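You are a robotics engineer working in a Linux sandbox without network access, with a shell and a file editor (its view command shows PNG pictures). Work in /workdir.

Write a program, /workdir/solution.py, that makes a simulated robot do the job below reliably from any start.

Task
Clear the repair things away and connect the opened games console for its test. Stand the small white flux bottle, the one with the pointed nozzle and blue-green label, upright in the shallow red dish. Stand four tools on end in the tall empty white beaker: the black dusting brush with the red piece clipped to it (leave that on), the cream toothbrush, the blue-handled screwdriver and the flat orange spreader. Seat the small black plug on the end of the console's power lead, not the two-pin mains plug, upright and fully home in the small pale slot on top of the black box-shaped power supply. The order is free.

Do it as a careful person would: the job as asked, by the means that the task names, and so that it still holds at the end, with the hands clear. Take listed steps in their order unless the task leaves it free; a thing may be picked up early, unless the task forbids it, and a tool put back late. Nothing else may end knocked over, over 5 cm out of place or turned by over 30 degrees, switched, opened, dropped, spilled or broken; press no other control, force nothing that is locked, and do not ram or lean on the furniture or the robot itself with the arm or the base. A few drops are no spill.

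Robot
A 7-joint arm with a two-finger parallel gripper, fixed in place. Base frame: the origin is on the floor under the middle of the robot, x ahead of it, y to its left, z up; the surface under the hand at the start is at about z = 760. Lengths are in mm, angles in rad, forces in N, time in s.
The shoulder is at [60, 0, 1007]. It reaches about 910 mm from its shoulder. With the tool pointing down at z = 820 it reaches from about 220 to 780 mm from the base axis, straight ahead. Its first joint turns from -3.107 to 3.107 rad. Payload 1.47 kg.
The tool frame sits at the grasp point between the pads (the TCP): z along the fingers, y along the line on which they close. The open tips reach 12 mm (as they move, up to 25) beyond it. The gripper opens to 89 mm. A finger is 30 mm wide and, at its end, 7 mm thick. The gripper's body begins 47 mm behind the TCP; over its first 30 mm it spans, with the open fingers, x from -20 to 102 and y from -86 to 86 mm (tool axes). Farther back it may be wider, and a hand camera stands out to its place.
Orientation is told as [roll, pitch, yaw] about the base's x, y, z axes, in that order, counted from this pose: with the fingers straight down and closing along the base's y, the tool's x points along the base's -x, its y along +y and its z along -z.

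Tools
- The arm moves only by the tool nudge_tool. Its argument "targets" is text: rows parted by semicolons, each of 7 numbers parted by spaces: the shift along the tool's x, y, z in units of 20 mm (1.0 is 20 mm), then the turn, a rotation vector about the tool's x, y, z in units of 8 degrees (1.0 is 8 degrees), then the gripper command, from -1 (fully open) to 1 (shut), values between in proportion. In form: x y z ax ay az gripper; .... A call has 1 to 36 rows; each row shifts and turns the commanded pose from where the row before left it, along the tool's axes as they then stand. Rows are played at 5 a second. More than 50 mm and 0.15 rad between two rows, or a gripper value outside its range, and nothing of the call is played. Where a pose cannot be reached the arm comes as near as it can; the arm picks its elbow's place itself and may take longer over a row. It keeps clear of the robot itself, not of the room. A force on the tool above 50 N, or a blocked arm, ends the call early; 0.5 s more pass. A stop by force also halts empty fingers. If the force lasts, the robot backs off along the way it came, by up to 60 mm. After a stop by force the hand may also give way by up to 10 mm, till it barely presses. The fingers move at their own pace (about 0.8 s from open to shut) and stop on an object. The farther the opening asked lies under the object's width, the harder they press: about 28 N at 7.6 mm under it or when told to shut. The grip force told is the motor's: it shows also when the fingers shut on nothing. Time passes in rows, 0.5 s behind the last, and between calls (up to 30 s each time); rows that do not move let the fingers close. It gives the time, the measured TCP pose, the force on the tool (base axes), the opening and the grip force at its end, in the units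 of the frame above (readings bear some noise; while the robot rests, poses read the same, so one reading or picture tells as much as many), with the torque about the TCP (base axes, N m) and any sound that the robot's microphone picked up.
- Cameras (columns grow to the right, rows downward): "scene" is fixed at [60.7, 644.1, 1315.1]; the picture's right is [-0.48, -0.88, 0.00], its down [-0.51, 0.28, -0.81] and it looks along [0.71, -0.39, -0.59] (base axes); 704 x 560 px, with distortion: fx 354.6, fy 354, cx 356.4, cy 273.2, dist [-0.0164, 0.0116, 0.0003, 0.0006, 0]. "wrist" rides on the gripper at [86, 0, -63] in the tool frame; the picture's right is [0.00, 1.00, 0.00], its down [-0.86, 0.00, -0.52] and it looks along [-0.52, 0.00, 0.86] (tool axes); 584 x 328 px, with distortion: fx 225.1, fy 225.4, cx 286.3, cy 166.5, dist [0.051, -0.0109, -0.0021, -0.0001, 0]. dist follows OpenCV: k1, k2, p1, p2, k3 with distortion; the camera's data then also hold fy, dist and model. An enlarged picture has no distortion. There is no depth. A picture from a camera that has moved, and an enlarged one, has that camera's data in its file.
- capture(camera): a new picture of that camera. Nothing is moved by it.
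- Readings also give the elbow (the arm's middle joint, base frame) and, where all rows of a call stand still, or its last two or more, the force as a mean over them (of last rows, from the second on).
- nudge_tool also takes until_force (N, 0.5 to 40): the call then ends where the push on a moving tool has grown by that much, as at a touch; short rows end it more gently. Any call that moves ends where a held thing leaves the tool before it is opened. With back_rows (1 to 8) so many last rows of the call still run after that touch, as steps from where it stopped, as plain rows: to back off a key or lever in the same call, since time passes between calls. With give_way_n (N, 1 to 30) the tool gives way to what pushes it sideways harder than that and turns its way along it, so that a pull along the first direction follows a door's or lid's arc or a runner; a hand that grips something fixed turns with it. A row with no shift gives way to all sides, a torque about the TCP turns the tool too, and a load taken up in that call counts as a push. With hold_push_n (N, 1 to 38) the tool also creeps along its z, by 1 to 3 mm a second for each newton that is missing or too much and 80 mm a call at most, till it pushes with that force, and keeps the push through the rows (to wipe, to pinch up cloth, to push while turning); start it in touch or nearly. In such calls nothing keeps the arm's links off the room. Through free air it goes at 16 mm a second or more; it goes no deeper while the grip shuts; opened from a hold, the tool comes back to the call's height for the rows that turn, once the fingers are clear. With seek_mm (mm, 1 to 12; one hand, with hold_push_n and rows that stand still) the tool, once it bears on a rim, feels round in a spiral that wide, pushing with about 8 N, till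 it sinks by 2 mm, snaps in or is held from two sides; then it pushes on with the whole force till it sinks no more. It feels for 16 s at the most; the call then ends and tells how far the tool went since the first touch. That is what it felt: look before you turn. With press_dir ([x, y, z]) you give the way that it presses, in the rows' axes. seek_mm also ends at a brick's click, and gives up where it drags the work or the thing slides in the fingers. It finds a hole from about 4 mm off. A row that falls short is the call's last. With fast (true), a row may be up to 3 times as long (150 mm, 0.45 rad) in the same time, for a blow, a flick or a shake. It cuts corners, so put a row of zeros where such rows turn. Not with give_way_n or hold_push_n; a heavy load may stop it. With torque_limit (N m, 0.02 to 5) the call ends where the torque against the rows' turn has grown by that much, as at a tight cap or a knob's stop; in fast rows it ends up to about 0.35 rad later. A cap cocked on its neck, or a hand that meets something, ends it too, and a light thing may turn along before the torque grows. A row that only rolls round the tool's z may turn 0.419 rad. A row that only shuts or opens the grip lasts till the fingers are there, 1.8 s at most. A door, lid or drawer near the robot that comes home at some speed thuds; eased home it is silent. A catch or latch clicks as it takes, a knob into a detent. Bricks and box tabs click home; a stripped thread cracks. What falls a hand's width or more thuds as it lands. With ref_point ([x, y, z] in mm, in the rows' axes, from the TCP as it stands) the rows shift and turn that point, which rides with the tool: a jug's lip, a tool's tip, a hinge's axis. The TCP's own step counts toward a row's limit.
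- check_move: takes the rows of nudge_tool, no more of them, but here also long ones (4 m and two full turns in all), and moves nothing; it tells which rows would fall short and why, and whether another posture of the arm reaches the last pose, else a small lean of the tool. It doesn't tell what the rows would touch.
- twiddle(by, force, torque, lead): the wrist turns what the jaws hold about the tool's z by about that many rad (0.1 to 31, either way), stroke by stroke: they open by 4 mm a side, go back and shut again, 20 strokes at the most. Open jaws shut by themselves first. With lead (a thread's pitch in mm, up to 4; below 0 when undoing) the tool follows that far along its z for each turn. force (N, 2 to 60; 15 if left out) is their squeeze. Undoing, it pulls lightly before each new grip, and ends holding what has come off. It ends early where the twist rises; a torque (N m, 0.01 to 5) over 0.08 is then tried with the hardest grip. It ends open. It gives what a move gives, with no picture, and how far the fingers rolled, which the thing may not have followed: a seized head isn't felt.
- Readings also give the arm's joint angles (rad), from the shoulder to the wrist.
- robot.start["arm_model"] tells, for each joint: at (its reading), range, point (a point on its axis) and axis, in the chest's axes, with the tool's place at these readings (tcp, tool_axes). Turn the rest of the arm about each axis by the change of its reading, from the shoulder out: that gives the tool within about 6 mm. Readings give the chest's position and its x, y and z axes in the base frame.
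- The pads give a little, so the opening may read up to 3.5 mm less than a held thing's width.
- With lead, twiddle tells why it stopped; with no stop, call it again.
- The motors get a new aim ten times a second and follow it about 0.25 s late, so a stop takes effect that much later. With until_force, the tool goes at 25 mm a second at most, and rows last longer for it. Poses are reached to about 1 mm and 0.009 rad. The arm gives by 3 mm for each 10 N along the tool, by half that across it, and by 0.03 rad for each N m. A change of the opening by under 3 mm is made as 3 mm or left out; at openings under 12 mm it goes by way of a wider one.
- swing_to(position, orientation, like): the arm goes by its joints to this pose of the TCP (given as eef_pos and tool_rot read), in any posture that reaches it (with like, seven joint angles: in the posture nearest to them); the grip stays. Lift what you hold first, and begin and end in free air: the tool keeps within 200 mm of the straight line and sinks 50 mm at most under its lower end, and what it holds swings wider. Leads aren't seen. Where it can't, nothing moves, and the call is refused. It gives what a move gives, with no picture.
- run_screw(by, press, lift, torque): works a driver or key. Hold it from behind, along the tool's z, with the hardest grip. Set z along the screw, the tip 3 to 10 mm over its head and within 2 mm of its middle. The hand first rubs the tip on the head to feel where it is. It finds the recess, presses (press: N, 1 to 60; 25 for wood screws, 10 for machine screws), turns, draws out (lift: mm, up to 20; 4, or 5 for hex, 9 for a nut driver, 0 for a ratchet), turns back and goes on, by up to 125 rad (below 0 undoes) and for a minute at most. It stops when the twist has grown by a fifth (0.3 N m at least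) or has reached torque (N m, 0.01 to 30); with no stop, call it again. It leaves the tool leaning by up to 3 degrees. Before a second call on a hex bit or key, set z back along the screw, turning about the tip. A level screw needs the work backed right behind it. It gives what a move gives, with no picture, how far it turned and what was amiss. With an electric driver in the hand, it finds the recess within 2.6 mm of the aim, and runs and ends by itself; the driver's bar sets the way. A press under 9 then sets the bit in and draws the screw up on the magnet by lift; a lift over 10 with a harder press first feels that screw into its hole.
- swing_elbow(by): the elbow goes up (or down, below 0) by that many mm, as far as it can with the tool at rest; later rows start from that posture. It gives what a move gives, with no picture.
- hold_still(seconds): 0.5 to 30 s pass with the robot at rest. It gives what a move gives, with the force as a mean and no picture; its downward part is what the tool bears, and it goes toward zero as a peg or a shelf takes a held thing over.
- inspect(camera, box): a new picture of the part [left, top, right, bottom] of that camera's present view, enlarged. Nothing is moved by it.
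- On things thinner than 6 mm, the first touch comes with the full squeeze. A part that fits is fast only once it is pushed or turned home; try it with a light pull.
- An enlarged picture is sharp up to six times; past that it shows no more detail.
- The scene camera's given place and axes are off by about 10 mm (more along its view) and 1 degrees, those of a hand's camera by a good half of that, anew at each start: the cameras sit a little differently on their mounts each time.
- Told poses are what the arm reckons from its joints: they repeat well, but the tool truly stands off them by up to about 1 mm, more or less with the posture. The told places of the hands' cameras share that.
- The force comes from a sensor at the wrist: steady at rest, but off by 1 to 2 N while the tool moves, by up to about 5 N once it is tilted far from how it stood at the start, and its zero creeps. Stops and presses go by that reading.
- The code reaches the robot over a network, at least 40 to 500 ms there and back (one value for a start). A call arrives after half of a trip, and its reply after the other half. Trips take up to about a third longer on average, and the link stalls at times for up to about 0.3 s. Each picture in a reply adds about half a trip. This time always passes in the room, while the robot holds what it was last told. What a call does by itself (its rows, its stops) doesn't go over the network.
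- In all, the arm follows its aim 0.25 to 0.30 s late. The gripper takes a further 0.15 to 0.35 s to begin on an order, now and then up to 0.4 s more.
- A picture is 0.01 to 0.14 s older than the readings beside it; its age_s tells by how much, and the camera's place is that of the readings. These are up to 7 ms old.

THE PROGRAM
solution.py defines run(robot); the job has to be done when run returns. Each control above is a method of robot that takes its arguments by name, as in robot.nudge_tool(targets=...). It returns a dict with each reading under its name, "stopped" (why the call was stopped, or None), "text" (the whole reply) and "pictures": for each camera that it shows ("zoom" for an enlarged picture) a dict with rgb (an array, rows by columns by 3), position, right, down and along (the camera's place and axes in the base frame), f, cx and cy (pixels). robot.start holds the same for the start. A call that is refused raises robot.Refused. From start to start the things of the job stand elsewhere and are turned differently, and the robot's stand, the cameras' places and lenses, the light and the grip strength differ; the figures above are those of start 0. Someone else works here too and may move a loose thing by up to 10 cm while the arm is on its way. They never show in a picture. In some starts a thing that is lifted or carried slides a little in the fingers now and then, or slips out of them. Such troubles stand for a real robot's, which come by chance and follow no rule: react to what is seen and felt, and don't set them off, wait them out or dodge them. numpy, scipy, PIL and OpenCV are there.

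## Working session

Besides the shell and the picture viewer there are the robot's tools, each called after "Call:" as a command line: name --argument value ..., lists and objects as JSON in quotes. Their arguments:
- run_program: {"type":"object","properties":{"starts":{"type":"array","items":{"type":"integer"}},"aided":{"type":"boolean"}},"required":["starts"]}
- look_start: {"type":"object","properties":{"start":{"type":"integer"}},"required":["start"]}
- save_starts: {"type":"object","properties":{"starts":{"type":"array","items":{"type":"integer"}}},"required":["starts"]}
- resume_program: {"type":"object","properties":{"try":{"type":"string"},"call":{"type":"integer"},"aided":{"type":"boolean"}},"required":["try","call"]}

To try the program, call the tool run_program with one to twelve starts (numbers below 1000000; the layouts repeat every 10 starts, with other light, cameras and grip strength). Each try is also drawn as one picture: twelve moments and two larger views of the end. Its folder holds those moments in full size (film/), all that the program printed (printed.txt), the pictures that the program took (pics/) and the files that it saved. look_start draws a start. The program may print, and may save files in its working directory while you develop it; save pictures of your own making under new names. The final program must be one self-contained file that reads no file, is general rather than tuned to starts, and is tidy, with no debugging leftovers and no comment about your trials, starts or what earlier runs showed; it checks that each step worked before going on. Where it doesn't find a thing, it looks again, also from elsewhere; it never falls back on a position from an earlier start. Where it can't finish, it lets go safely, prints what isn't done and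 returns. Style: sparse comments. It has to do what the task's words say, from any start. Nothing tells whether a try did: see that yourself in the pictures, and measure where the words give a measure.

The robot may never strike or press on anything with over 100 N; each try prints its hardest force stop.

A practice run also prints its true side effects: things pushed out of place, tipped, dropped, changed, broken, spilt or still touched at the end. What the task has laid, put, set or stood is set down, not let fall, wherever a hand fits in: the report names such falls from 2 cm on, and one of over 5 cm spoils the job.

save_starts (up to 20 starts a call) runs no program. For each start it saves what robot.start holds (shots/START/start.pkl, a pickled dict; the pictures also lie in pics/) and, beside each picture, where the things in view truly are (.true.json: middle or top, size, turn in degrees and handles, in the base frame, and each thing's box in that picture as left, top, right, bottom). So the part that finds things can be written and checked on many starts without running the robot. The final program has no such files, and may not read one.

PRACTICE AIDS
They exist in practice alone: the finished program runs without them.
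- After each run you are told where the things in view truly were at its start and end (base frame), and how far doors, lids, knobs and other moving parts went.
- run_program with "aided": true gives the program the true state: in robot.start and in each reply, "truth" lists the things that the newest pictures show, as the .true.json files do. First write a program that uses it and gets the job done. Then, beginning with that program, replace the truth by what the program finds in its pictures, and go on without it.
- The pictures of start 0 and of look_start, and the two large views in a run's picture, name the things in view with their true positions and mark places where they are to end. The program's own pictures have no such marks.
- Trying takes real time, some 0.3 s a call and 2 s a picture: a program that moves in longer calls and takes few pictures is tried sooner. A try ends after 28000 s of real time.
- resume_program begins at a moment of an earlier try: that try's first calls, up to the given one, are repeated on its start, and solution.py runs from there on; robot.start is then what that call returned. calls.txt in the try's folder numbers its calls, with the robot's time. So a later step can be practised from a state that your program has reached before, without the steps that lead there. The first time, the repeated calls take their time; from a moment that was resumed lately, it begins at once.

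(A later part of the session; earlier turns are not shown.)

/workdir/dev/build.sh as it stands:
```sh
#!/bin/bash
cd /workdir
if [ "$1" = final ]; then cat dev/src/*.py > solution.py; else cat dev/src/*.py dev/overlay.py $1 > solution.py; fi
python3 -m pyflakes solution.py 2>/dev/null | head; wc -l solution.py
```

Call:
run_program --starts '[70,71,72,73,74,75,76,77,78,79]'

```text
start 70: the program ran to its end; ended at 359 s after 197 calls; force stops 0; side effects: none; picture: runs/039_start70/film.png
truly, at the start (base frame, mm): flux bottle middle [560.0, 663.0, 803.0], turned -145.0 degrees; screw dish top [740.0, 110.0, 764.0], turned -90.0 degrees; dusting brush middle [868.0, 241.0, 769.0], turned -81.0 degrees; water beaker middle [460.0, 138.0, 825.0], turned -8.0 degrees; toothbrush middle [349.0, 53.0, 767.0], turned -104.0 degrees; torx screwdriver middle [401.0, 537.0, 767.0], turned -45.0 degrees; paste spreader middle [378.0, 388.0, 764.0], turned -8.0 degrees; console lead plug middle [738.0, 277.0, 771.0], turned -89.0 degrees; console power supply middle [610.0, 255.0, 784.0], turned 180.0 degrees
truly, at the end (base frame, mm): flux bottle middle [739.0, 114.0, 807.0], turned 124.0 degrees; screw dish top [740.0, 110.0, 764.0], turned -90.0 degrees; dusting brush middle [469.0, 131.0, 829.0], turned -137.0 degrees; water beaker middle [457.0, 142.0, 825.0], turned -12.0 degrees; toothbrush middle [440.0, 171.0, 856.0], turned 138.0 degrees; torx screwdriver middle [458.0, 143.0, 818.0], turned -23.0 degrees; paste spreader middle [433.0, 140.0, 826.0], turned -9.0 degrees; console lead plug middle [671.0, 263.0, 818.0], turned -94.0 degrees; console power supply middle [610.0, 255.0, 784.0], turned 180.0 degrees; flux bottle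 nozzle cap middle [739.0, 114.0, 861.0], turned 124.0 degrees; soldering station power key middle [690.0, 28.0, 846.0], slid to -0.0 (shut 0.0, open 2.0); temperature dial middle [732.0, -24.0, 853.0], turned to -120.0 degrees (shut -120.0, open 120.0); soldering station middle [720.0, 0.0, 802.0], turned -90.0 degrees; screw dish middle [740.0, 110.0, 770.0], turned -90.0 degrees; practice board middle [655.0, 155.0, 770.0], turned -90.0 degrees; 12 V key middle [570.0, 258.0, 810.0], slid to -0.0 (shut 0.0, open 2.0)
truly, parts that move: 12 V key slides from 0 (shut) to 2 (open) mm: -0 at the start, -0 to -0 on the way, -0 at the end; resistor box lid turns from 0 (shut) to 105 (open) degrees: -0 at the start, -0 to -0 on the way, -0 at the end; cooling fan rotor turns from 0 (shut) to 360 (open) degrees: -0 at the start, -0.2 to -0 on the way, -0.2 at the end; soldering station power key slides from 0 (shut) to 2 (open) mm: -0 at the start, -0 to -0 on the way, -0 at the end; temperature dial turns from -120 (shut) to 120 (open) degrees: -120 at the start, -120 to -120 on the way, -120 at the end; brass wool slides from 0 (shut) to 12 (open) mm: -0 at the start, -0 to -0 on the way, -0 at the end; near box latch turns from 0 (shut) to 90 (open) degrees: -0 at the start, -0 to -0 on the way, -0 at the end
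All done.

start 71: the program ran to its end; ended at 320 s after 193 calls; force stops 0; side effects: none; picture: runs/039_start71/film.png
truly, at the start (base frame, mm): flux bottle middle [543.0, 535.0, 803.0], turned -104.0 degrees; screw dish top [690.0, -90.0, 764.0], turned -90.0 degrees; dusting brush middle [818.0, 41.0, 769.0], turned -81.0 degrees; water beaker middle [402.0, -281.0, 825.0], turned 127.0 degrees; toothbrush middle [318.0, 20.0, 767.0], turned 154.0 degrees; torx screwdriver middle [447.0, 290.0, 767.0], turned -109.0 degrees; paste spreader middle [394.0, -136.0, 764.0], turned 18.0 degrees; console lead plug middle [688.0, 77.0, 771.0], turned -89.0 degrees; console power supply middle [560.0, 55.0, 784.0], turned 180.0 degrees; alcohol bottle cap middle [524.0, 272.0, 924.0], turned -89.0 degrees; isopropyl alcohol bottle middle [524.0, 272.0, 844.0], turned -89.0 degrees; flux bottle nozzle cap middle [543.0, 535.0, 857.0], turned -104.0 degrees; console front cover middle [580.0, 251.0, 785.0], turned -90.0 degrees
truly, at the end (base frame, mm): flux bottle middle [690.0, -90.0, 807.0], turned -179.0 degrees; screw dish top [690.0, -90.0, 764.0], turned -90.0 degrees; dusting brush middle [402.0, -291.0, 827.0], turned -174.0 degrees; water beaker middle [402.0, -281.0, 825.0], turned 127.0 degrees; toothbrush middle [401.0, -320.0, 858.0], turned 92.0 degrees; console lead plug middle [621.0, 63.0, 818.0], turned -93.0 degrees; console power supply middle [560.0, 55.0, 784.0], turned 180.0 degrees; flux bottle nozzle cap middle [690.0, -90.0, 861.0], turned -179.0 degrees; soldering station power key middle [640.0, -172.0, 846.0], slid to -0.0 (shut 0.0, open 2.0); temperature dial middle [682.0, -224.0, 853.0], turned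 to -120.0 degrees (shut -120.0, open 120.0); soldering station middle [670.0, -200.0, 802.0], turned -90.0 degrees; practice board middle [605.0, -45.0, 770.0], turned -90.0 degrees; screw dish middle [690.0, -90.0, 770.0], turned -90.0 degrees; 12 V key middle [520.0, 58.0, 810.0], slid to -0.0 (shut 0.0, open 2.0); power brick cord middle [692.0, 115.0, 797.0]; soldering iron lead middle [530.0, -206.0, 769.0]
truly, parts that move: near box latch turns from 0 (shut) to 90 (open) degrees: -0 at the start, -0 to -0 on the way, -0 at the end; resistor box lid turns from 0 (shut) to 105 (open) degrees: -0 at the start, -0 to -0 on the way, -0 at the end; 12 V key slides from 0 (shut) to 2 (open) mm: -0 at the start, -0 to -0 on the way, -0 at the end; cooling fan rotor turns from 0 (shut) to 360 (open) degrees: -0 at the start, -0.1 to -0 on the way, -0.1 at the end; soldering station power key slides from 0 (shut) to 2 (open) mm: -0 at the start, -0 to -0 on the way, -0 at the end; temperature dial turns from -120 (shut) to 120 (open) degrees: -120 at the start, -120 to -120 on the way, -120 at the end; brass wool slides from 0 (shut) to 12 (open) mm: -0 at the start, -0 to -0 on the way, -0 at the end
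All done.

start 72: the program ran to its end; ended at 430 s after 264 calls; force stops 0; side effects: none; picture: runs/039_start72/film.png
truly, at the start (base frame, mm): flux bottle middle [373.0, 487.0, 803.0], turned -122.0 degrees; screw dish top [740.0, 60.0, 764.0], turned -90.0 degrees; dusting brush middle [868.0, 191.0, 769.0], turned -81.0 degrees; water beaker middle [358.0, -92.0, 825.0], turned -53.0 degrees; toothbrush middle [410.0, 155.0, 767.0], turned -90.0 degrees; torx screwdriver middle [373.0, 607.0, 767.0], turned 110.0 degrees; paste spreader middle [301.0, 346.0, 764.0], turned -87.0 degrees; console lead plug middle [738.0, 227.0, 771.0], turned -89.0 degrees; console power supply middle [610.0, 205.0, 784.0], turned 180.0 degrees; soldering iron lead middle [580.0, -56.0, 769.0]; soldering station power key middle [690.0, -22.0, 846.0], slid to -0.0 (shut 0.0, open 2.0); temperature dial middle [732.0, -74.0, 853.0], turned to -120.0 degrees (shut -120.0, open 120.0)
truly, at the end (base frame, mm): flux bottle middle [739.0, 58.0, 807.0], turned -122.0 degrees; screw dish top [740.0, 60.0, 764.0], turned -90.0 degrees; dusting brush middle [357.0, -81.0, 831.0], turned 8.0 degrees; water beaker middle [362.0, -94.0, 825.0], turned -54.0 degrees; toothbrush middle [363.0, -133.0, 857.0], turned 80.0 degrees; console lead plug middle [671.0, 213.0, 818.0], turned -95.0 degrees; console power supply middle [610.0, 205.0, 784.0], turned -180.0 degrees; flux bottle nozzle cap middle [739.0, 58.0, 861.0], turned -122.0 degrees; soldering station power key middle [690.0, -22.0, 846.0], slid to -0.0 (shut 0.0, open 2.0); temperature dial middle [732.0, -74.0, 853.0], turned to -120.0 degrees (shut -120.0, open 120.0); soldering station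 middle [720.0, -50.0, 802.0], turned -90.0 degrees; practice board middle [655.0, 105.0, 770.0], turned -90.0 degrees; screw dish middle [740.0, 60.0, 770.0], turned -90.0 degrees; 12 V key middle [570.0, 208.0, 810.0], slid to -0.0 (shut 0.0, open 2.0); power brick cord middle [745.0, 265.0, 792.0]; soldering iron lead middle [580.0, -56.0, 769.0]
truly, parts that move: soldering station power key slides from 0 (shut) to 2 (open) mm: -0 at the start, -0 to -0 on the way, -0 at the end; temperature dial turns from -120 (shut) to 120 (open) degrees: -120 at the start, -120 to -120 on the way, -120 at the end; brass wool slides from 0 (shut) to 12 (open) mm: -0 at the start, -0 to -0 on the way, -0 at the end; 12 V key slides from 0 (shut) to 2 (open) mm: -0 at the start, -0 to -0 on the way, -0 at the end; cooling fan rotor turns from 0 (shut) to 360 (open) degrees: -0 at the start, -0.1 to -0 on the way, -0.1 at the end; resistor box lid turns from 0 (shut) to 105 (open) degrees: -0 at the start, -0 to -0 on the way, -0 at the end; near box latch turns from 0 (shut) to 90 (open) degrees: -0 at the start, -0 to -0 on the way, -0 at the end
Trouble: the screwdriver slipped out of the fingers.
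All done.

start 73: the program ran to its end; ended at 376 s after 204 calls; force stops 0; side effects: none; picture: runs/039_start73/film.png
truly, at the start (base frame, mm): screw dish top [690.0, 110.0, 764.0], turned -90.0 degrees; dusting brush middle [818.0, 241.0, 769.0], turned -81.0 degrees; water beaker middle [364.0, -119.0, 825.0], turned -103.0 degrees; toothbrush middle [366.0, 493.0, 767.0], turned 37.0 degrees; torx screwdriver middle [406.0, 348.0, 767.0], turned -75.0 degrees; paste spreader middle [289.0, 133.0, 764.0], turned -111.0 degrees; console lead plug middle [688.0, 277.0, 771.0], turned -89.0 degrees; console power supply middle [560.0, 255.0, 784.0], turned 180.0 degrees
truly, at the end (base frame, mm): flux bottle middle [688.0, 110.0, 807.0], turned 143.0 degrees; screw dish top [690.0, 110.0, 764.0], turned -90.0 degrees; dusting brush middle [365.0, -113.0, 827.0], turned -26.0 degrees; water beaker middle [364.0, -119.0, 825.0], turned -103.0 degrees; toothbrush middle [399.0, -108.0, 857.0], turned -175.0 degrees; console lead plug middle [621.0, 263.0, 818.0], turned -95.0 degrees; console power supply middle [560.0, 255.0, 784.0], turned 180.0 degrees; flux bottle nozzle cap middle [688.0, 110.0, 861.0], turned 143.0 degrees; soldering station power key middle [640.0, 28.0, 846.0], slid to -0.0 (shut 0.0, open 2.0); temperature dial middle [682.0, -24.0, 853.0], turned to -120.0 degrees (shut -120.0, open 120.0); soldering station middle [670.0, 0.0, 802.0], turned -90.0 degrees; practice board middle [605.0, 155.0, 770.0], turned -90.0 degrees; screw dish middle [690.0, 110.0, 770.0], turned -90.0 degrees; 12 V key middle [520.0, 258.0, 810.0], slid to -0.0 (shut 0.0, open 2.0); power brick cord middle [695.0, 315.0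, 791.0]; soldering iron lead middle [530.0, -6.0, 769.0]
truly, parts that move: brass wool slides from 0 (shut) to 12 (open) mm: -0 at the start, -0 to -0 on the way, -0 at the end; soldering station power key slides from 0 (shut) to 2 (open) mm: -0 at the start, -0 to -0 on the way, -0 at the end; temperature dial turns from -120 (shut) to 120 (open) degrees: -120 at the start, -120 to -120 on the way, -120 at the end; fume extractor key slides from 0 (shut) to 2 (open) mm: -0 at the start, -0 to -0 on the way, -0 at the end; 12 V key slides from 0 (shut) to 2 (open) mm: -0 at the start, -0 to -0 on the way, -0 at the end; cooling fan rotor turns from 0 (shut) to 360 (open) degrees: -0 at the start, -0.1 to -0 on the way, -0.1 at the end; resistor box lid turns from 0 (shut) to 105 (open) degrees: -0 at the start, -0 to -0 on the way, -0 at the end; near box latch turns from 0 (shut) to 90 (open) degrees: -0 at the start, -0 to -0 on the way, -0 at the end
All done.

start 74: the program ran to its end; ended at 358 s after 231 calls; force stops 0; side effects: none; picture: runs/039_start74/film.png
truly, at the start (base frame, mm): flux bottle middle [505.0, 557.0, 803.0], turned 111.0 degrees; screw dish top [690.0, 110.0, 764.0], turned -90.0 degrees; dusting brush middle [818.0, 241.0, 769.0], turned -81.0 degrees; water beaker middle [371.0, 43.0, 825.0], turned 10.0 degrees; toothbrush middle [309.0, 340.0, 767.0], turned 162.0 degrees; torx screwdriver middle [420.0, 539.0, 767.0], turned -53.0 degrees; paste spreader middle [257.0, 131.0, 764.0], turned 79.0 degrees; console lead plug middle [688.0, 277.0, 771.0], turned -89.0 degrees; console power supply middle [560.0, 255.0, 784.0], turned 180.0 degrees; alcohol bottle cap middle [524.0, 472.0, 924.0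], turned -89.0 degrees
truly, at the end (base frame, mm): flux bottle middle [687.0, 111.0, 807.0], turned 66.0 degrees; screw dish top [690.0, 110.0, 764.0], turned -90.0 degrees; dusting brush middle [380.0, 52.0, 828.0], turned -59.0 degrees; water beaker middle [371.0, 43.0, 825.0], turned 10.0 degrees; toothbrush middle [408.0, 49.0, 858.0], turned -152.0 degrees; torx screwdriver middle [373.0, 41.0, 818.0], turned 18.0 degrees; paste spreader middle [367.0, 25.0, 822.0], turned 92.0 degrees; console lead plug middle [621.0, 263.0, 818.0], turned -95.0 degrees; console power supply middle [560.0, 255.0, 784.0], turned 180.0 degrees; flux bottle nozzle cap middle [687.0, 111.0, 861.0], turned 66.0 degrees; soldering station power key middle [640.0, 28.0, 846.0], slid to -0.0 (shut 0.0, open 2.0); temperature dial middle [682.0, -24.0, 853.0], turned to -120.0 degrees (shut -120.0, open 120.0); soldering station middle [670.0, 0.0, 802.0], turned -90.0 degrees; screw dish middle [690.0, 110.0, 770.0], turned -90.0 degrees; practice board middle [605.0, 155.0, 770.0], turned -90.0 degrees; 12 V key middle [520.0, 258.0, 810.0], slid to -0.0 (shut 0.0, open 2.0)
truly, parts that move: 12 V key slides from 0 (shut) to 2 (open) mm: -0 at the start, -0 to -0 on the way, -0 at the end; resistor box lid turns from 0 (shut) to 105 (open) degrees: -0 at the start, -0 to -0 on the way, -0 at the end; near box latch turns from 0 (shut) to 90 (open) degrees: -0 at the start, -0 to -0 on the way, -0 at the end; cooling fan rotor turns from 0 (shut) to 360 (open) degrees: -0 at the start, -0.2 to -0 on the way, -0.2 at the end; soldering station power key slides from 0 (shut) to 2 (open) mm: -0 at the start, -0 to -0 on the way, -0 at the end; temperature dial turns from -120 (shut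) to 120 (open) degrees: -120 at the start, -120 to -120 on the way, -120 at the end; fume extractor key slides from 0 (shut) to 2 (open) mm: -0 at the start, -0 to -0 on the way, -0 at the end; brass wool slides from 0 (shut) to 12 (open) mm: -0 at the start, -0 to -0 on the way, -0 at the end
All done.

start 75: the program ran to its end; ended at 420 s after 257 calls; force stops 0; side effects: none; picture: runs/039_start75/film.png
truly, at the start (base frame, mm): flux bottle middle [425.0, 401.0, 803.0], turned 120.0 degrees; screw dish top [690.0, 160.0, 764.0], turned -90.0 degrees; dusting brush middle [818.0, 291.0, 769.0], turned -81.0 degrees; water beaker middle [329.0, -84.0, 825.0], turned 106.0 degrees; toothbrush middle [313.0, 612.0, 767.0], turned 141.0 degrees; torx screwdriver middle [381.0, 760.0, 767.0], turned 145.0 degrees; paste spreader middle [298.0, 420.0, 764.0], turned -122.0 degrees; console lead plug middle [688.0, 327.0, 771.0], turned -89.0 degrees; console power supply middle [560.0, 305.0, 784.0], turned 180.0 degrees; flux bottle nozzle cap middle [425.0, 401.0, 857.0], turned 120.0 degrees; alcohol bottle cap middle [524.0, 522.0, 924.0], turned -88.0 degrees; 12 V key middle [520.0, 308.0, 810.0], slid to -0.0 (shut 0.0, open 2.0); isopropyl alcohol bottle middle [524.0, 522.0, 844.0], turned -88.0 degrees
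truly, at the end (base frame, mm): flux bottle middle [689.0, 161.0, 807.0], turned 135.0 degrees; screw dish top [690.0, 160.0, 764.0], turned -90.0 degrees; dusting brush middle [335.0, -87.0, 835.0], turned -44.0 degrees; water beaker middle [338.0, -95.0, 825.0], turned 98.0 degrees; toothbrush middle [347.0, -61.0, 856.0], turned -94.0 degrees; torx screwdriver middle [337.0, -96.0, 818.0], turned 175.0 degrees; console lead plug middle [621.0, 313.0, 818.0], turned -94.0 degrees; console power supply middle [560.0, 305.0, 784.0], turned -180.0 degrees; flux bottle nozzle cap middle [689.0, 161.0, 861.0], turned 135.0 degrees; soldering station power key middle [640.0, 78.0, 846.0], slid to -0.0 (shut 0.0, open 2.0); temperature dial middle [682.0, 26.0, 853.0], turned to -120.0 degrees (shut -120.0, open 120.0); soldering station middle [670.0, 50.0, 802.0], turned -90.0 degrees; screw dish middle [690.0, 160.0, 770.0], turned -90.0 degrees; practice board middle [605.0, 205.0, 770.0], turned -90.0 degrees; soldering iron middle [657.0, -65.0, 800.0], turned 0.0 degrees; soldering iron lead middle [530.0, 44.0, 769.0]
truly, parts that move: 12 V key slides from 0 (shut) to 2 (open) mm: -0 at the start, -0 to -0 on the way, -0 at the end; resistor box lid turns from 0 (shut) to 105 (open) degrees: -0 at the start, -0 to -0 on the way, -0 at the end; cooling fan rotor turns from 0 (shut) to 360 (open) degrees: -0 at the start, -0.1 to -0 on the way, -0.1 at the end; soldering station power key slides from 0 (shut) to 2 (open) mm: -0 at the start, -0 to -0 on the way, -0 at the end; fume extractor key slides from 0 (shut) to 2 (open) mm: -0 at the start, -0 to -0 on the way, -0 at the end; extractor rotor turns from 0 (shut) to 360 (open) degrees: -0.3 at the start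, -0.3 to -0.3 on the way, -0.3 at the end; temperature dial turns from -120 (shut) to 120 (open) degrees: -120 at the start, -120 to -120 on the way, -120 at the end; brass wool slides from 0 (shut) to 12 (open) mm: -0 at the start, -0 to -0 on the way, -0 at the end
Trouble: the toothbrush slipped out of the fingers.
All done.

start 76: the program ran to its end; ended at 496 s after 320 calls; force stops 1, the hardest at 57 N; side effects: none; picture: runs/039_start76/film.png
truly, at the start (base frame, mm): flux bottle middle [375.0, 545.0, 803.0], turned 111.0 degrees; screw dish top [690.0, 160.0, 764.0], turned -90.0 degrees; dusting brush middle [818.0, 291.0, 769.0], turned -81.0 degrees; water beaker middle [390.0, -61.0, 825.0], turned 47.0 degrees; toothbrush middle [285.0, 356.0, 767.0], turned 155.0 degrees; torx screwdriver middle [335.0, 715.0, 767.0], turned 142.0 degrees; paste spreader middle [411.0, 202.0, 764.0], turned 79.0 degrees; console lead plug middle [688.0, 327.0, 771.0], turned -89.0 degrees; console power supply middle [560.0, 305.0, 784.0], turned 180.0 degrees; flux bottle nozzle cap middle [375.0, 545.0, 857.0], turned 111.0 degrees; alcohol bottle cap middle [524.0, 522.0, 924.0], turned -89.0 degrees; 12 V key middle [520.0, 308.0, 810.0], slid to -0.0 (shut 0.0, open 2.0); isopropyl alcohol bottle middle [524.0, 522.0, 844.0], turned -89.0 degrees
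truly, at the end (base frame, mm): flux bottle middle [690.0, 162.0, 807.0], turned 81.0 degrees; screw dish top [690.0, 160.0, 764.0], turned -90.0 degrees; dusting brush middle [388.0, 26.0, 829.0], turned 47.0 degrees; water beaker middle [401.0, 17.0, 825.0], turned 42.0 degrees; toothbrush middle [432.0, -1.0, 856.0], turned 168.0 degrees; torx screwdriver middle [401.0, 22.0, 818.0], turned 171.0 degrees; console lead plug middle [620.0, 313.0, 818.0], turned -92.0 degrees; console power supply middle [560.0, 305.0, 784.0], turned 180.0 degrees; flux bottle nozzle cap middle [690.0, 162.0, 861.0], turned 81.0 degrees; soldering station power key middle [640.0, 78.0, 846.0], slid to -0.0 (shut 0.0, open 2.0); temperature dial middle [682.0, 26.0, 853.0], turned to -120.0 degrees (shut -120.0, open 120.0); soldering station middle [670.0, 50.0, 802.0], turned -90.0 degrees; screw dish middle [690.0, 160.0, 770.0], turned -90.0 degrees; practice board middle [605.0, 205.0, 770.0], turned -90.0 degrees; 12 V key middle [520.0, 308.0, 810.0], slid to -0.0 (shut 0.0, open 2.0); soldering iron lead middle [530.0, 44.0, 769.0]
truly, parts that move: 12 V key slides from 0 (shut) to 2 (open) mm: -0 at the start, -0 to -0 on the way, -0 at the end; resistor box lid turns from 0 (shut) to 105 (open) degrees: -0 at the start, -0 to -0 on the way, -0 at the end; cooling fan rotor turns from 0 (shut) to 360 (open) degrees: -0 at the start, -0.2 to -0 on the way, -0.2 at the end; soldering station power key slides from 0 (shut) to 2 (open) mm: -0 at the start, -0 to -0 on the way, -0 at the end; temperature dial turns from -120 (shut) to 120 (open) degrees: -120 at the start, -120 to -120 on the way, -120 at the end; fume extractor key slides from 0 (shut) to 2 (open) mm: -0 at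 the start, -0 to -0 on the way, -0 at the end; brass wool slides from 0 (shut) to 12 (open) mm: -0 at the start, -0 to -0 on the way, -0 at the end; near box latch turns from 0 (shut) to 90 (open) degrees: -0 at the start, -0 to -0 on the way, -0 at the end
Trouble: the fingers could not take the spreader.
All done.

start 77: the program ran to its end; ended at 350 s after 225 calls; force stops 0; side effects: none; picture: runs/039_start77/film.png
truly, at the start (base frame, mm): flux bottle middle [420.0, 344.0, 803.0], turned -152.0 degrees; screw dish top [690.0, 60.0, 764.0], turned -90.0 degrees; dusting brush middle [818.0, 191.0, 769.0], turned -81.0 degrees; water beaker middle [394.0, -167.0, 825.0], turned 83.0 degrees; toothbrush middle [339.0, 367.0, 767.0], turned 105.0 degrees; torx screwdriver middle [368.0, 596.0, 767.0], turned -123.0 degrees; paste spreader middle [400.0, 185.0, 764.0], turned -92.0 degrees; console lead plug middle [688.0, 227.0, 771.0], turned -89.0 degrees; console power supply middle [560.0, 205.0, 784.0], turned 180.0 degrees; alcohol bottle cap middle [524.0, 422.0, 924.0], turned -88.0 degrees; flux bottle nozzle cap middle [420.0, 344.0, 857.0], turned -152.0 degrees; isopropyl alcohol bottle middle [524.0, 422.0, 844.0], turned -88.0 degrees
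truly, at the end (base frame, mm): flux bottle middle [688.0, 61.0, 807.0], turned -167.0 degrees; screw dish top [690.0, 60.0, 764.0], turned -90.0 degrees; dusting brush middle [396.0, -166.0, 829.0], turned -39.0 degrees; water beaker middle [394.0, -167.0, 825.0], turned 83.0 degrees; toothbrush middle [396.0, -144.0, 846.0], turned -46.0 degrees; console lead plug middle [621.0, 214.0, 818.0], turned -95.0 degrees; console power supply middle [560.0, 206.0, 784.0], turned -180.0 degrees; flux bottle nozzle cap middle [688.0, 61.0, 861.0], turned -167.0 degrees; soldering station power key middle [640.0, -22.0, 846.0], slid to -0.0 (shut 0.0, open 2.0); temperature dial middle [682.0, -74.0, 853.0], turned to -120.0 degrees (shut -120.0, open 120.0); soldering station middle [670.0, -50.0, 802.0], turned -90.0 degrees; screw dish middle [690.0, 60.0, 770.0], turned -90.0 degrees; practice board middle [605.0, 105.0, 770.0], turned -90.0 degrees; soldering iron middle [657.0, -165.0, 800.0], turned 0.0 degrees; soldering iron lead middle [530.0, -56.0, 769.0]; soldering iron stand middle [650.0, -165.0, 783.0], turned -90.0 degrees
truly, parts that move: 12 V key slides from 0 (shut) to 2 (open) mm: -0 at the start, -0 to -0 on the way, -0 at the end; resistor box lid turns from 0 (shut) to 105 (open) degrees: -0 at the start, -0 to -0 on the way, -0 at the end; near box latch turns from 0 (shut) to 90 (open) degrees: -0 at the start, -0 to -0 on the way, -0 at the end; cooling fan rotor turns from 0 (shut) to 360 (open) degrees: -0 at the start, -0.1 to -0 on the way, -0.1 at the end; soldering station power key slides from 0 (shut) to 2 (open) mm: -0 at the start, -0 to -0 on the way, -0 at the end; temperature dial turns from -120 (shut) to 120 (open) degrees: -120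 at the start, -120 to -120 on the way, -120 at the end; brass wool slides from 0 (shut) to 12 (open) mm: -0 at the start, -0 to -0 on the way, -0 at the end
All done.

start 78: the program ran to its end; ended at 328 s after 210 calls; force stops 0; side effects: none; picture: runs/039_start78/film.png
truly, at the start (base frame, mm): flux bottle middle [394.0, 472.0, 803.0], turned -59.0 degrees; screw dish top [690.0, 110.0, 764.0], turned -90.0 degrees; dusting brush middle [818.0, 241.0, 769.0], turned -81.0 degrees; water beaker middle [298.0, -4.0, 825.0], turned -169.0 degrees; toothbrush middle [286.0, 418.0, 767.0], turned 110.0 degrees; torx screwdriver middle [443.0, 699.0, 767.0], turned 49.0 degrees; paste spreader middle [331.0, 239.0, 764.0], turned -146.0 degrees; console lead plug middle [688.0, 277.0, 771.0], turned -89.0 degrees; console power supply middle [560.0, 255.0, 784.0], turned 180.0 degrees; alcohol bottle cap middle [524.0, 472.0, 924.0], turned -88.0 degrees; 12 V key middle [520.0, 258.0, 810.0], slid to -0.0 (shut 0.0, open 2.0); flux bottle nozzle cap middle [394.0, 472.0, 857.0], turned -59.0 degrees
truly, at the end (base frame, mm): flux bottle middle [690.0, 112.0, 807.0], turned -89.0 degrees; screw dish top [690.0, 110.0, 764.0], turned -90.0 degrees; dusting brush middle [304.0, -7.0, 826.0], turned -131.0 degrees; water beaker middle [298.0, -4.0, 825.0], turned -169.0 degrees; toothbrush middle [316.0, -35.0, 856.0], turned 129.0 degrees; torx screwdriver middle [294.0, 17.0, 827.0], turned -37.0 degrees; console lead plug middle [622.0, 264.0, 818.0], turned -94.0 degrees; console power supply middle [561.0, 255.0, 784.0], turned -179.0 degrees; flux bottle nozzle cap middle [690.0, 112.0, 861.0], turned -89.0 degrees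; soldering station power key middle [640.0, 28.0, 846.0], slid to -0.0 (shut 0.0, open 2.0); temperature dial middle [682.0, -24.0, 853.0], turned to -120.0 degrees (shut -120.0, open 120.0); practice board middle [605.0, 155.0, 770.0], turned -90.0 degrees; screw dish middle [690.0, 110.0, 770.0], turned -90.0 degrees; soldering station middle [670.0, 0.0, 802.0], turned -90.0 degrees; 12 V key middle [521.0, 258.0, 810.0], slid to -0.0 (shut 0.0, open 2.0); power brick cord middle [695.0, 314.0, 790.0]
truly, parts that move: 12 V key slides from 0 (shut) to 2 (open) mm: -0 at the start, -0 to -0 on the way, -0 at the end; resistor box lid turns from 0 (shut) to 105 (open) degrees: -0 at the start, -0 to -0 on the way, -0 at the end; cooling fan rotor turns from 0 (shut) to 360 (open) degrees: -0 at the start, -0 to -0 on the way, 0 at the end; soldering station power key slides from 0 (shut) to 2 (open) mm: -0 at the start, -0 to -0 on the way, -0 at the end; temperature dial turns from -120 (shut) to 120 (open) degrees: -120 at the start, -120 to -120 on the way, -120 at the end; fume extractor key slides from 0 (shut) to 2 (open) mm: -0 at the start, -0 to -0 on the way, -0 at the end; brass wool slides from 0 (shut) to 12 (open) mm: -0 at the start, -0 to -0 on the way, -0 at the end; near box latch turns from 0 (shut) to 90 (open) degrees: -0 at the start, -0 to -0 on the way, -0 at the end
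All done.

start 79: the program ran to its end; ended at 425 s after 229 calls; force stops 0; side effects: none; picture: runs/039_start79/film.png
truly, at the start (base frame, mm): flux bottle middle [357.0, 640.0, 803.0], turned 113.0 degrees; screw dish top [690.0, 60.0, 764.0], turned -90.0 degrees; dusting brush middle [818.0, 191.0, 769.0], turned -81.0 degrees; water beaker middle [354.0, -125.0, 825.0], turned -86.0 degrees; toothbrush middle [268.0, 211.0, 767.0], turned -122.0 degrees; torx screwdriver middle [419.0, 496.0, 767.0], turned 132.0 degrees; paste spreader middle [308.0, 372.0, 764.0], turned 79.0 degrees; console lead plug middle [688.0, 227.0, 771.0], turned -89.0 degrees; console power supply middle [560.0, 205.0, 784.0], turned 180.0 degrees; soldering station power key middle [640.0, -22.0, 846.0], slid to -0.0 (shut 0.0, open 2.0); 12 V key middle [520.0, 208.0, 810.0], slid to -0.0 (shut 0.0, open 2.0); soldering iron lead middle [530.0, -56.0, 769.0]
truly, at the end (base frame, mm): flux bottle middle [688.0, 59.0, 807.0], turned 42.0 degrees; screw dish top [690.0, 60.0, 764.0], turned -90.0 degrees; dusting brush middle [349.0, -122.0, 831.0], turned 7.0 degrees; water beaker middle [356.0, -124.0, 825.0], turned -87.0 degrees; toothbrush middle [356.0, -162.0, 857.0], turned 82.0 degrees; console lead plug middle [621.0, 213.0, 818.0], turned -95.0 degrees; console power supply middle [560.0, 205.0, 784.0], turned 180.0 degrees; flux bottle nozzle cap middle [688.0, 59.0, 861.0], turned 42.0 degrees; soldering station power key middle [640.0, -22.0, 846.0], slid to -0.0 (shut 0.0, open 2.0); temperature dial middle [682.0, -74.0, 853.0], turned to -120.0 degrees (shut -120.0, open 120.0); practice board middle [605.0, 105.0, 770.0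], turned -90.0 degrees; screw dish middle [690.0, 60.0, 770.0], turned -90.0 degrees; soldering station middle [670.0, -50.0, 802.0], turned -90.0 degrees; 12 V key middle [520.0, 208.0, 810.0], slid to -0.0 (shut 0.0, open 2.0); power brick cord middle [694.0, 265.0, 792.0]; soldering iron lead middle [530.0, -56.0, 769.0]
truly, parts that move: soldering station power key slides from 0 (shut) to 2 (open) mm: -0 at the start, -0 to -0 on the way, -0 at the end; 12 V key slides from 0 (shut) to 2 (open) mm: -0 at the start, -0 to -0 on the way, -0 at the end; resistor box lid turns from 0 (shut) to 105 (open) degrees: -0 at the start, -0 to -0 on the way, -0 at the end; cooling fan rotor turns from 0 (shut) to 360 (open) degrees: -0 at the start, -0 to -0 on the way, 0 at the end; temperature dial turns from -120 (shut) to 120 (open) degrees: -120 at the start, -120 to -120 on the way, -120 at the end; brass wool slides from 0 (shut) to 12 (open) mm: -0 at the start, -0 to -0 on the way, -0 at the end
All done.
```

```bash
cd /workdir && cat dev/ends.py; python3 dev/ends.py 039; head -5 runs/039_start76/calls.txt; grep -n -i -E "stop|force" runs/039_start76/calls.txt | head
```

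```text
import sys,glob,json,os,cv2,numpy as np,re
ims=[]; only=sys.argv[2:]
for d in sorted(glob.glob('/workdir/runs/%s_*'%sys.argv[1]),key=lambda d:int(d.split('start')[1])):
    if only and d.split('start')[1] not in only: continue
    W=sorted(glob.glob(d+'/pics/*_wrist.png')); Z=sorted(glob.glob(d+'/pics/*_zoom.png'))
    def over_beaker(f):
        j=json.load(open(f[:-3]+'json')); return 1100<j['position'][2]<1132 and j['position'][0]<600 and j['position'][1]<260 and cv2.imread(f)[100:180,252:332].std()>28 and j['along'][2]<-.96
    f=next((f for f in W[-2::-1] if over_beaker(f)),W[-2])
    b=cv2.imread(f)[40:240,192:392]; dish=cv2.imread(W[-1])[60:220,212:372]; z=cv2.imread(Z[-1]); h,w=z.shape[:2]; z=z[:,w//2-h//2:w//2+h//2]
    im=np.vstack([cv2.resize(b,(280,280),interpolation=cv2.INTER_CUBIC),np.hstack([dish[10:150,10:150],cv2.resize(z,(140,140),interpolation=cv2.INTER_AREA)])])
    cv2.putText(im,d.split('start')[1]+' -%d'%(len(W)-W.index(f)),(4,18),0,.7,(0,255,255),2); ims.append(im)
n=min(len(ims),5 if len(ims)<=10 else 6)
while len(ims)%n: ims.append(ims[0]*0)
cv2.imwrite('/workdir/v/m.png',np.vstack([np.hstack(ims[i:i+n]) for i in range(0,len(ims),n)]))
1 1.1 s nudge_tool
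2 3.5 s swing_to
3 3.6 s capture
4 5.5 s swing_to
5 7.2 s swing_to
```

View /workdir/v/m.png

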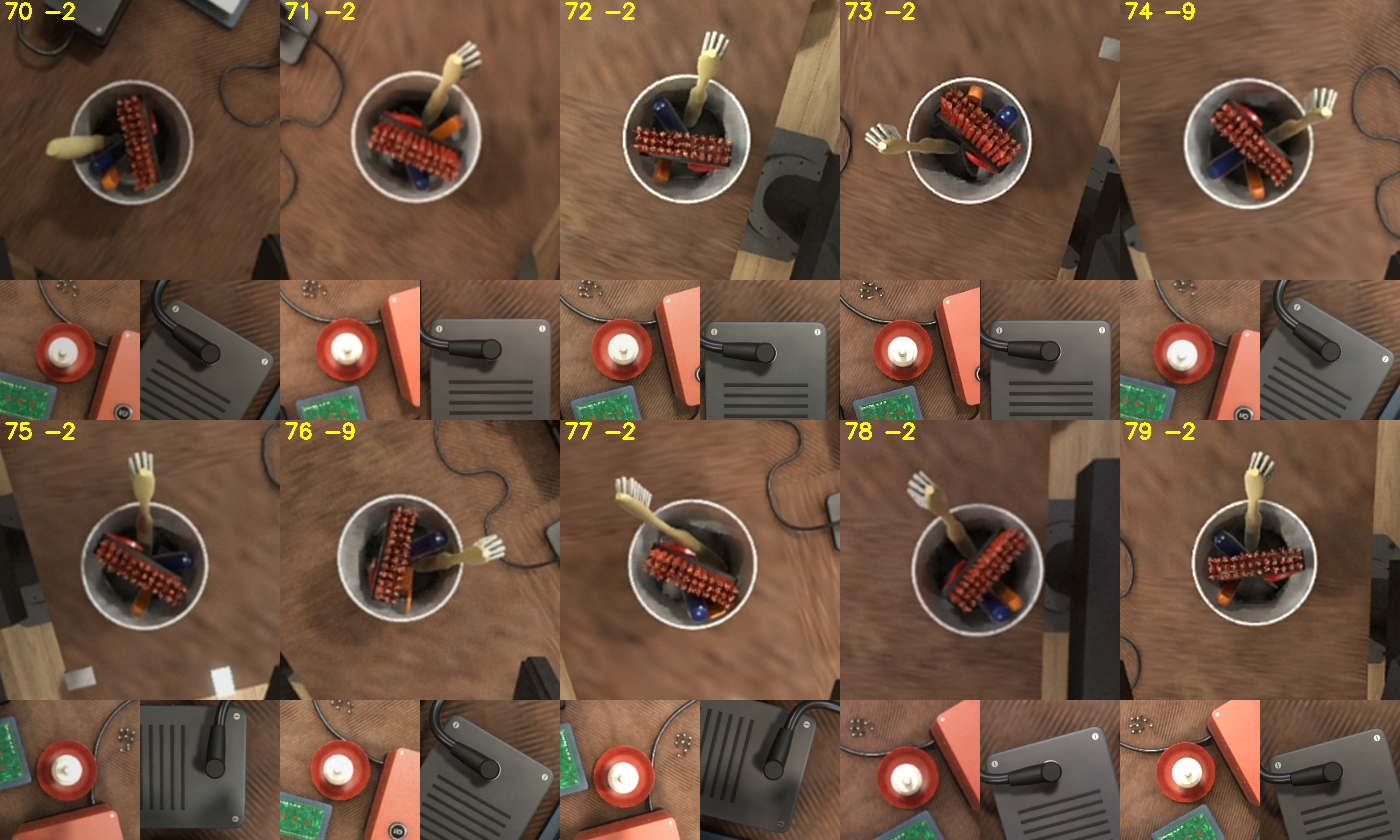

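View /workdir/runs/039_start76/film.png

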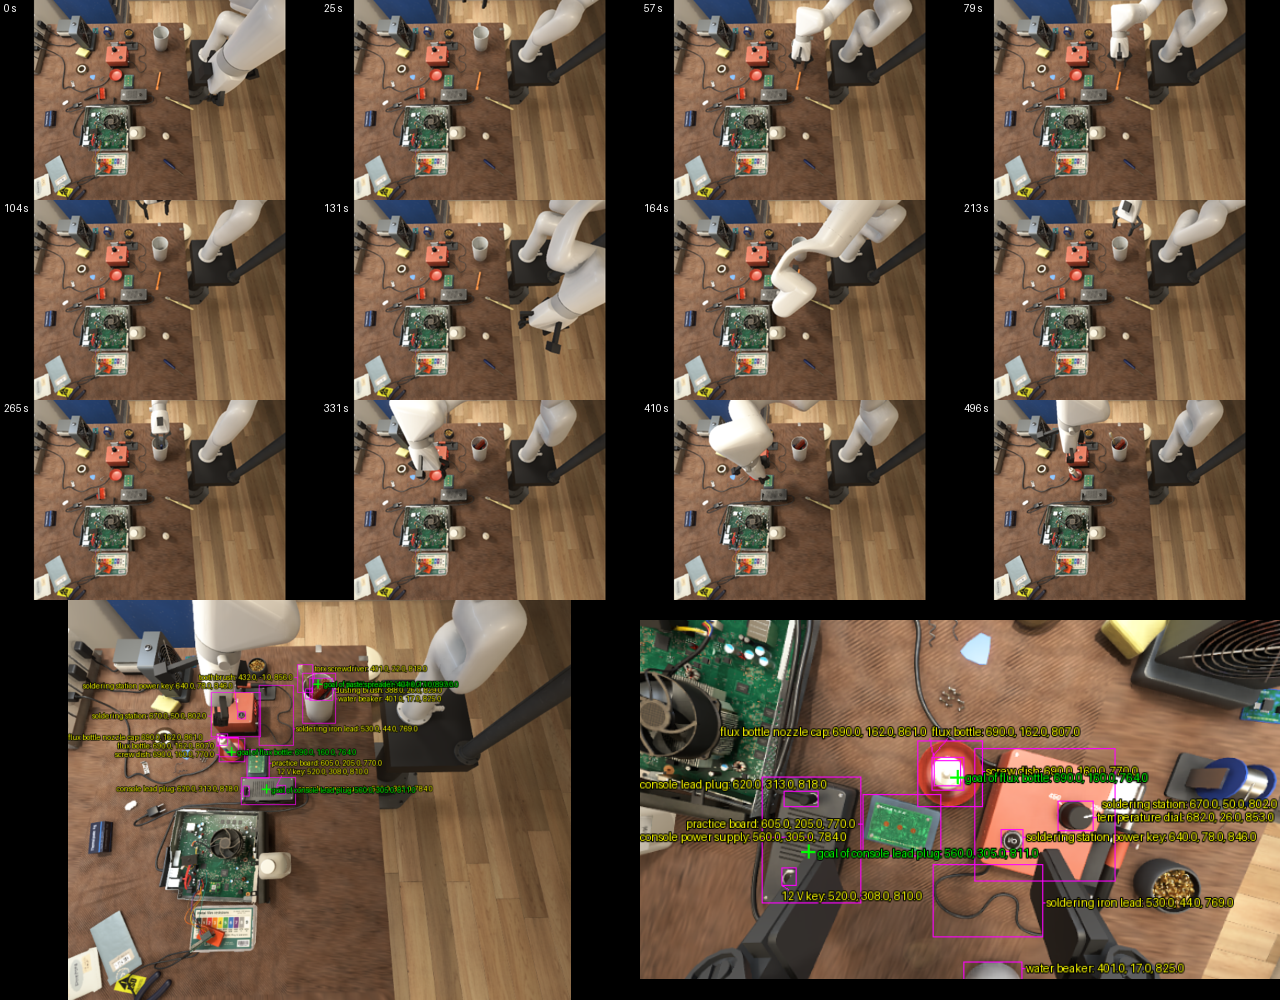

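```bash
cd /workdir && dev/build.sh
```

```text
1673 solution.py
```

Call:
run_program --starts '[76,74,75]' --aided true

```text
start 76: the program ran to its end; ended at 354 s after 213 calls; force stops 0; side effects: none; picture: runs/040_start76/film.png
truly, at the start (base frame, mm): flux bottle middle [375.0, 545.0, 803.0], turned 111.0 degrees; screw dish top [690.0, 160.0, 764.0], turned -90.0 degrees; dusting brush middle [818.0, 291.0, 769.0], turned -81.0 degrees; water beaker middle [390.0, -61.0, 825.0], turned 47.0 degrees; toothbrush middle [285.0, 356.0, 767.0], turned 155.0 degrees; torx screwdriver middle [335.0, 715.0, 767.0], turned 142.0 degrees; paste spreader middle [411.0, 202.0, 764.0], turned 79.0 degrees; console lead plug middle [688.0, 327.0, 771.0], turned -89.0 degrees; console power supply middle [560.0, 305.0, 784.0], turned 180.0 degrees; flux bottle nozzle cap middle [375.0, 545.0, 857.0], turned 111.0 degrees; alcohol bottle cap middle [524.0, 522.0, 924.0], turned -89.0 degrees; 12 V key middle [520.0, 308.0, 810.0], slid to -0.0 (shut 0.0, open 2.0); isopropyl alcohol bottle middle [524.0, 522.0, 844.0], turned -89.0 degrees
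truly, at the end (base frame, mm): flux bottle middle [691.0, 163.0, 807.0], turned 77.0 degrees; screw dish top [690.0, 160.0, 764.0], turned -90.0 degrees; dusting brush middle [390.0, -52.0, 828.0], turned -31.0 degrees; water beaker middle [390.0, -61.0, 825.0], turned 47.0 degrees; toothbrush middle [415.0, -35.0, 856.0], turned -100.0 degrees; torx screwdriver middle [394.0, -63.0, 818.0], turned 53.0 degrees; paste spreader middle [394.0, -83.0, 823.0], turned 112.0 degrees; console lead plug middle [621.0, 313.0, 818.0], turned -94.0 degrees; console power supply middle [560.0, 305.0, 784.0], turned -180.0 degrees; flux bottle nozzle cap middle [691.0, 163.0, 861.0], turned 77.0 degrees; soldering station power key middle [640.0, 78.0, 846.0], slid to -0.0 (shut 0.0, open 2.0); temperature dial middle [682.0, 26.0, 853.0], turned to -120.0 degrees (shut -120.0, open 120.0); soldering station middle [670.0, 50.0, 802.0], turned -90.0 degrees; screw dish middle [690.0, 160.0, 770.0], turned -90.0 degrees; practice board middle [605.0, 205.0, 770.0], turned -90.0 degrees; soldering iron middle [657.0, -65.0, 800.0], turned 0.0 degrees
truly, parts that move: 12 V key slides from 0 (shut) to 2 (open) mm: -0 at the start, -0 to -0 on the way, -0 at the end; resistor box lid turns from 0 (shut) to 105 (open) degrees: -0 at the start, -0 to -0 on the way, -0 at the end; cooling fan rotor turns from 0 (shut) to 360 (open) degrees: -0 at the start, -0.2 to -0 on the way, -0.2 at the end; soldering station power key slides from 0 (shut) to 2 (open) mm: -0 at the start, -0 to -0 on the way, -0 at the end; temperature dial turns from -120 (shut) to 120 (open) degrees: -120 at the start, -120 to -120 on the way, -120 at the end; fume extractor key slides from 0 (shut) to 2 (open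) mm: -0 at the start, -0 to -0 on the way, -0 at the end; brass wool slides from 0 (shut) to 12 (open) mm: -0 at the start, -0 to -0 on the way, -0 at the end; near box latch turns from 0 (shut) to 90 (open) degrees: -0 at the start, -0 to -0 on the way, -0 at the end
All done.

start 74: the program ran to its end; ended at 334 s after 220 calls; force stops 0; side effects: none; picture: runs/040_start74/film.png
truly, at the start (base frame, mm): flux bottle middle [505.0, 557.0, 803.0], turned 111.0 degrees; screw dish top [690.0, 110.0, 764.0], turned -90.0 degrees; dusting brush middle [818.0, 241.0, 769.0], turned -81.0 degrees; water beaker middle [371.0, 43.0, 825.0], turned 10.0 degrees; toothbrush middle [309.0, 340.0, 767.0], turned 162.0 degrees; torx screwdriver middle [420.0, 539.0, 767.0], turned -53.0 degrees; paste spreader middle [257.0, 131.0, 764.0], turned 79.0 degrees; console lead plug middle [688.0, 277.0, 771.0], turned -89.0 degrees; console power supply middle [560.0, 255.0, 784.0], turned 180.0 degrees; alcohol bottle cap middle [524.0, 472.0, 924.0], turned -89.0 degrees
truly, at the end (base frame, mm): flux bottle middle [688.0, 111.0, 807.0], turned 66.0 degrees; screw dish top [690.0, 110.0, 764.0], turned -90.0 degrees; dusting brush middle [378.0, 41.0, 828.0], turned -114.0 degrees; water beaker middle [365.0, 44.0, 825.0], turned 4.0 degrees; toothbrush middle [337.0, 72.0, 858.0], turned -38.0 degrees; torx screwdriver middle [363.0, 47.0, 820.0], turned 5.0 degrees; paste spreader middle [370.0, 32.0, 820.0], turned 127.0 degrees; console lead plug middle [621.0, 263.0, 818.0], turned -94.0 degrees; console power supply middle [560.0, 255.0, 784.0], turned 180.0 degrees; flux bottle nozzle cap middle [688.0, 111.0, 861.0], turned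 66.0 degrees; soldering station power key middle [640.0, 28.0, 846.0], slid to -0.0 (shut 0.0, open 2.0); temperature dial middle [682.0, -24.0, 853.0], turned to -120.0 degrees (shut -120.0, open 120.0); soldering station middle [670.0, 0.0, 802.0], turned -90.0 degrees; screw dish middle [690.0, 110.0, 770.0], turned -90.0 degrees; practice board middle [605.0, 155.0, 770.0], turned -90.0 degrees; soldering iron middle [657.0, -115.0, 800.0], turned 0.0 degrees
truly, parts that move: 12 V key slides from 0 (shut) to 2 (open) mm: -0 at the start, -0 to -0 on the way, -0 at the end; resistor box lid turns from 0 (shut) to 105 (open) degrees: -0 at the start, -0 to -0 on the way, -0 at the end; cooling fan rotor turns from 0 (shut) to 360 (open) degrees: -0 at the start, -0.1 to -0 on the way, -0.1 at the end; soldering station power key slides from 0 (shut) to 2 (open) mm: -0 at the start, -0 to -0 on the way, -0 at the end; temperature dial turns from -120 (shut) to 120 (open) degrees: -120 at the start, -120 to -120 on the way, -120 at the end; fume extractor key slides from 0 (shut) to 2 (open) mm: -0 at the start, -0 to -0 on the way, -0 at the end; brass wool slides from 0 (shut) to 12 (open) mm: -0 at the start, -0 to -0 on the way, -0 at the end; near box latch turns from 0 (shut) to 90 (open) degrees: -0 at the start, -0 to -0 on the way, -0 at the end
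All done.

start 75: the program ran to its end; ended at 420 s after 255 calls; force stops 0; side effects: none; picture: runs/040_start75/film.png
truly, at the start (base frame, mm): flux bottle middle [425.0, 401.0, 803.0], turned 120.0 degrees; screw dish top [690.0, 160.0, 764.0], turned -90.0 degrees; dusting brush middle [818.0, 291.0, 769.0], turned -81.0 degrees; water beaker middle [329.0, -84.0, 825.0], turned 106.0 degrees; toothbrush middle [313.0, 612.0, 767.0], turned 141.0 degrees; torx screwdriver middle [381.0, 760.0, 767.0], turned 145.0 degrees; paste spreader middle [298.0, 420.0, 764.0], turned -122.0 degrees; console lead plug middle [688.0, 327.0, 771.0], turned -89.0 degrees; console power supply middle [560.0, 305.0, 784.0], turned 180.0 degrees; flux bottle nozzle cap middle [425.0, 401.0, 857.0], turned 120.0 degrees; alcohol bottle cap middle [524.0, 522.0, 924.0], turned -88.0 degrees; 12 V key middle [520.0, 308.0, 810.0], slid to -0.0 (shut 0.0, open 2.0); isopropyl alcohol bottle middle [524.0, 522.0, 844.0], turned -88.0 degrees
truly, at the end (base frame, mm): flux bottle middle [687.0, 162.0, 807.0], turned 88.0 degrees; screw dish top [690.0, 160.0, 764.0], turned -90.0 degrees; dusting brush middle [331.0, -81.0, 826.0], turned 179.0 degrees; water beaker middle [326.0, -83.0, 825.0], turned 102.0 degrees; toothbrush middle [327.0, -112.0, 851.0], turned 115.0 degrees; torx screwdriver middle [326.0, -61.0, 828.0], turned -57.0 degrees; console lead plug middle [621.0, 313.0, 818.0], turned -94.0 degrees; console power supply middle [560.0, 305.0, 784.0], turned -180.0 degrees; flux bottle nozzle cap middle [687.0, 162.0, 861.0], turned 88.0 degrees; soldering station power key middle [640.0, 78.0, 846.0], slid to -0.0 (shut 0.0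, open 2.0); temperature dial middle [682.0, 26.0, 853.0], turned to -120.0 degrees (shut -120.0, open 120.0); soldering station middle [670.0, 50.0, 802.0], turned -90.0 degrees; practice board middle [605.0, 205.0, 770.0], turned -90.0 degrees; screw dish middle [690.0, 160.0, 770.0], turned -90.0 degrees; 12 V key middle [520.0, 308.0, 810.0], slid to -0.0 (shut 0.0, open 2.0); soldering iron lead middle [530.0, 44.0, 769.0]
truly, parts that move: 12 V key slides from 0 (shut) to 2 (open) mm: -0 at the start, -0 to -0 on the way, -0 at the end; resistor box lid turns from 0 (shut) to 105 (open) degrees: -0 at the start, -0 to -0 on the way, -0 at the end; cooling fan rotor turns from 0 (shut) to 360 (open) degrees: -0 at the start, -0.2 to -0 on the way, -0.2 at the end; soldering station power key slides from 0 (shut) to 2 (open) mm: -0 at the start, -0 to -0 on the way, -0 at the end; fume extractor key slides from 0 (shut) to 2 (open) mm: -0 at the start, -0 to -0 on the way, -0 at the end; extractor rotor turns from 0 (shut) to 360 (open) degrees: -0.3 at the start, -0.3 to -0.3 on the way, -0.3 at the end; temperature dial turns from -120 (shut) to 120 (open) degrees: -120 at the start, -120 to -120 on the way, -120 at the end; brass wool slides from 0 (shut) to 12 (open) mm: -0 at the start, -0 to -0 on the way, -0 at the end
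Trouble: the flux bottle slipped out of the fingers.
All done.
```

```bash
cd /workdir && sed -n 18,75p runs/039_start76/calls.txt | tr '\n' ';'; echo; ls runs/039_start76/pics | grep png | head -30 | tr '\n' ' '; ls runs/039_start76/film; cat runs/039_start76/pics/010_wrist.json 2>/dev/null | head -30
```

```text
18 24.9 s capture;19 26.8 s swing_to;20 28.7 s swing_to;21 28.8 s capture;22 39.8 s nudge_tool;23 41.9 s swing_to;24 43.7 s swing_to;25 43.8 s check_move;26 43.9 s capture;27 45.4 s nudge_tool;28 46.4 s nudge_tool;29 47.3 s nudge_tool;30 48.4 s nudge_tool;31 49.5 s nudge_tool;32 49.5 s capture;33 50.9 s nudge_tool;34 52.0 s swing_to;35 52.1 s check_move;36 52.2 s capture;37 53.6 s nudge_tool;38 54.9 s nudge_tool;39 55.8 s nudge_tool;40 56.8 s nudge_tool;41 58.1 s nudge_tool;42 58.2 s capture;43 59.5 s nudge_tool;44 60.7 s swing_to;45 60.8 s check_move;46 60.9 s capture;47 62.3 s nudge_tool;48 63.3 s nudge_tool;49 64.2 s nudge_tool;50 65.3 s nudge_tool;51 66.4 s nudge_tool;52 66.5 s capture;53 67.9 s nudge_tool;54 69.1 s swing_to;55 69.2 s check_move;56 69.3 s capture;57 70.8 s nudge_tool;58 71.8 s nudge_tool;59 72.6 s nudge_tool;60 73.7 s nudge_tool;61 74.8 s nudge_tool;62 74.9 s capture;63 76.2 s nudge_tool;64 77.6 s swing_to;65 77.7 s check_move;66 77.8 s capture;67 79.3 s nudge_tool;68 80.6 s nudge_tool;69 81.5 s nudge_tool;70 82.5 s nudge_tool;71 83.8 s nudge_tool;72 83.9 s capture;73 85.2 s nudge_tool;74 86.3 s swing_to;75 86.4 s check_move;
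000_scene.png 000_wrist.png 003_wrist.png 007_wrist.png 010_wrist.png 014_wrist.png 018_wrist.png 022_wrist.png 025_wrist.png 031_wrist.png 038_wrist.png 043_wrist.png 050_wrist.png 054_wrist.png 061_wrist.png 066_wrist.png 073_wrist.png 077_wrist.png 084_wrist.png 089_wrist.png 096_wrist.png 101_wrist.png 103_wrist.png 108_wrist.png 112_wrist.png 116_wrist.png 119_wrist.png 123_wrist.png 126_wrist.png 130_wrist.png 00_0s.png
01_25s.png
02_57s.png
03_79s.png
04_104s.png
05_131s.png
06_164s.png
07_213s.png
08_265s.png
09_331s.png
10_410s.png
11_496s.png
{"position": [366.2, 257.3, 1170.5], "right": [-0.4963, -0.8682, -0.0018], "down": [-0.8682, 0.4963, 0.0003], "along": [0.0007, 0.0017, -1.0], "f": 225.1, "cx": 286.3, "cy": 166.5, "fy": 225.4, "dist": [0.051, -0.0109, -0.0021, -0.0001, 0], "model": "radial", "age_s": 0.047}
```

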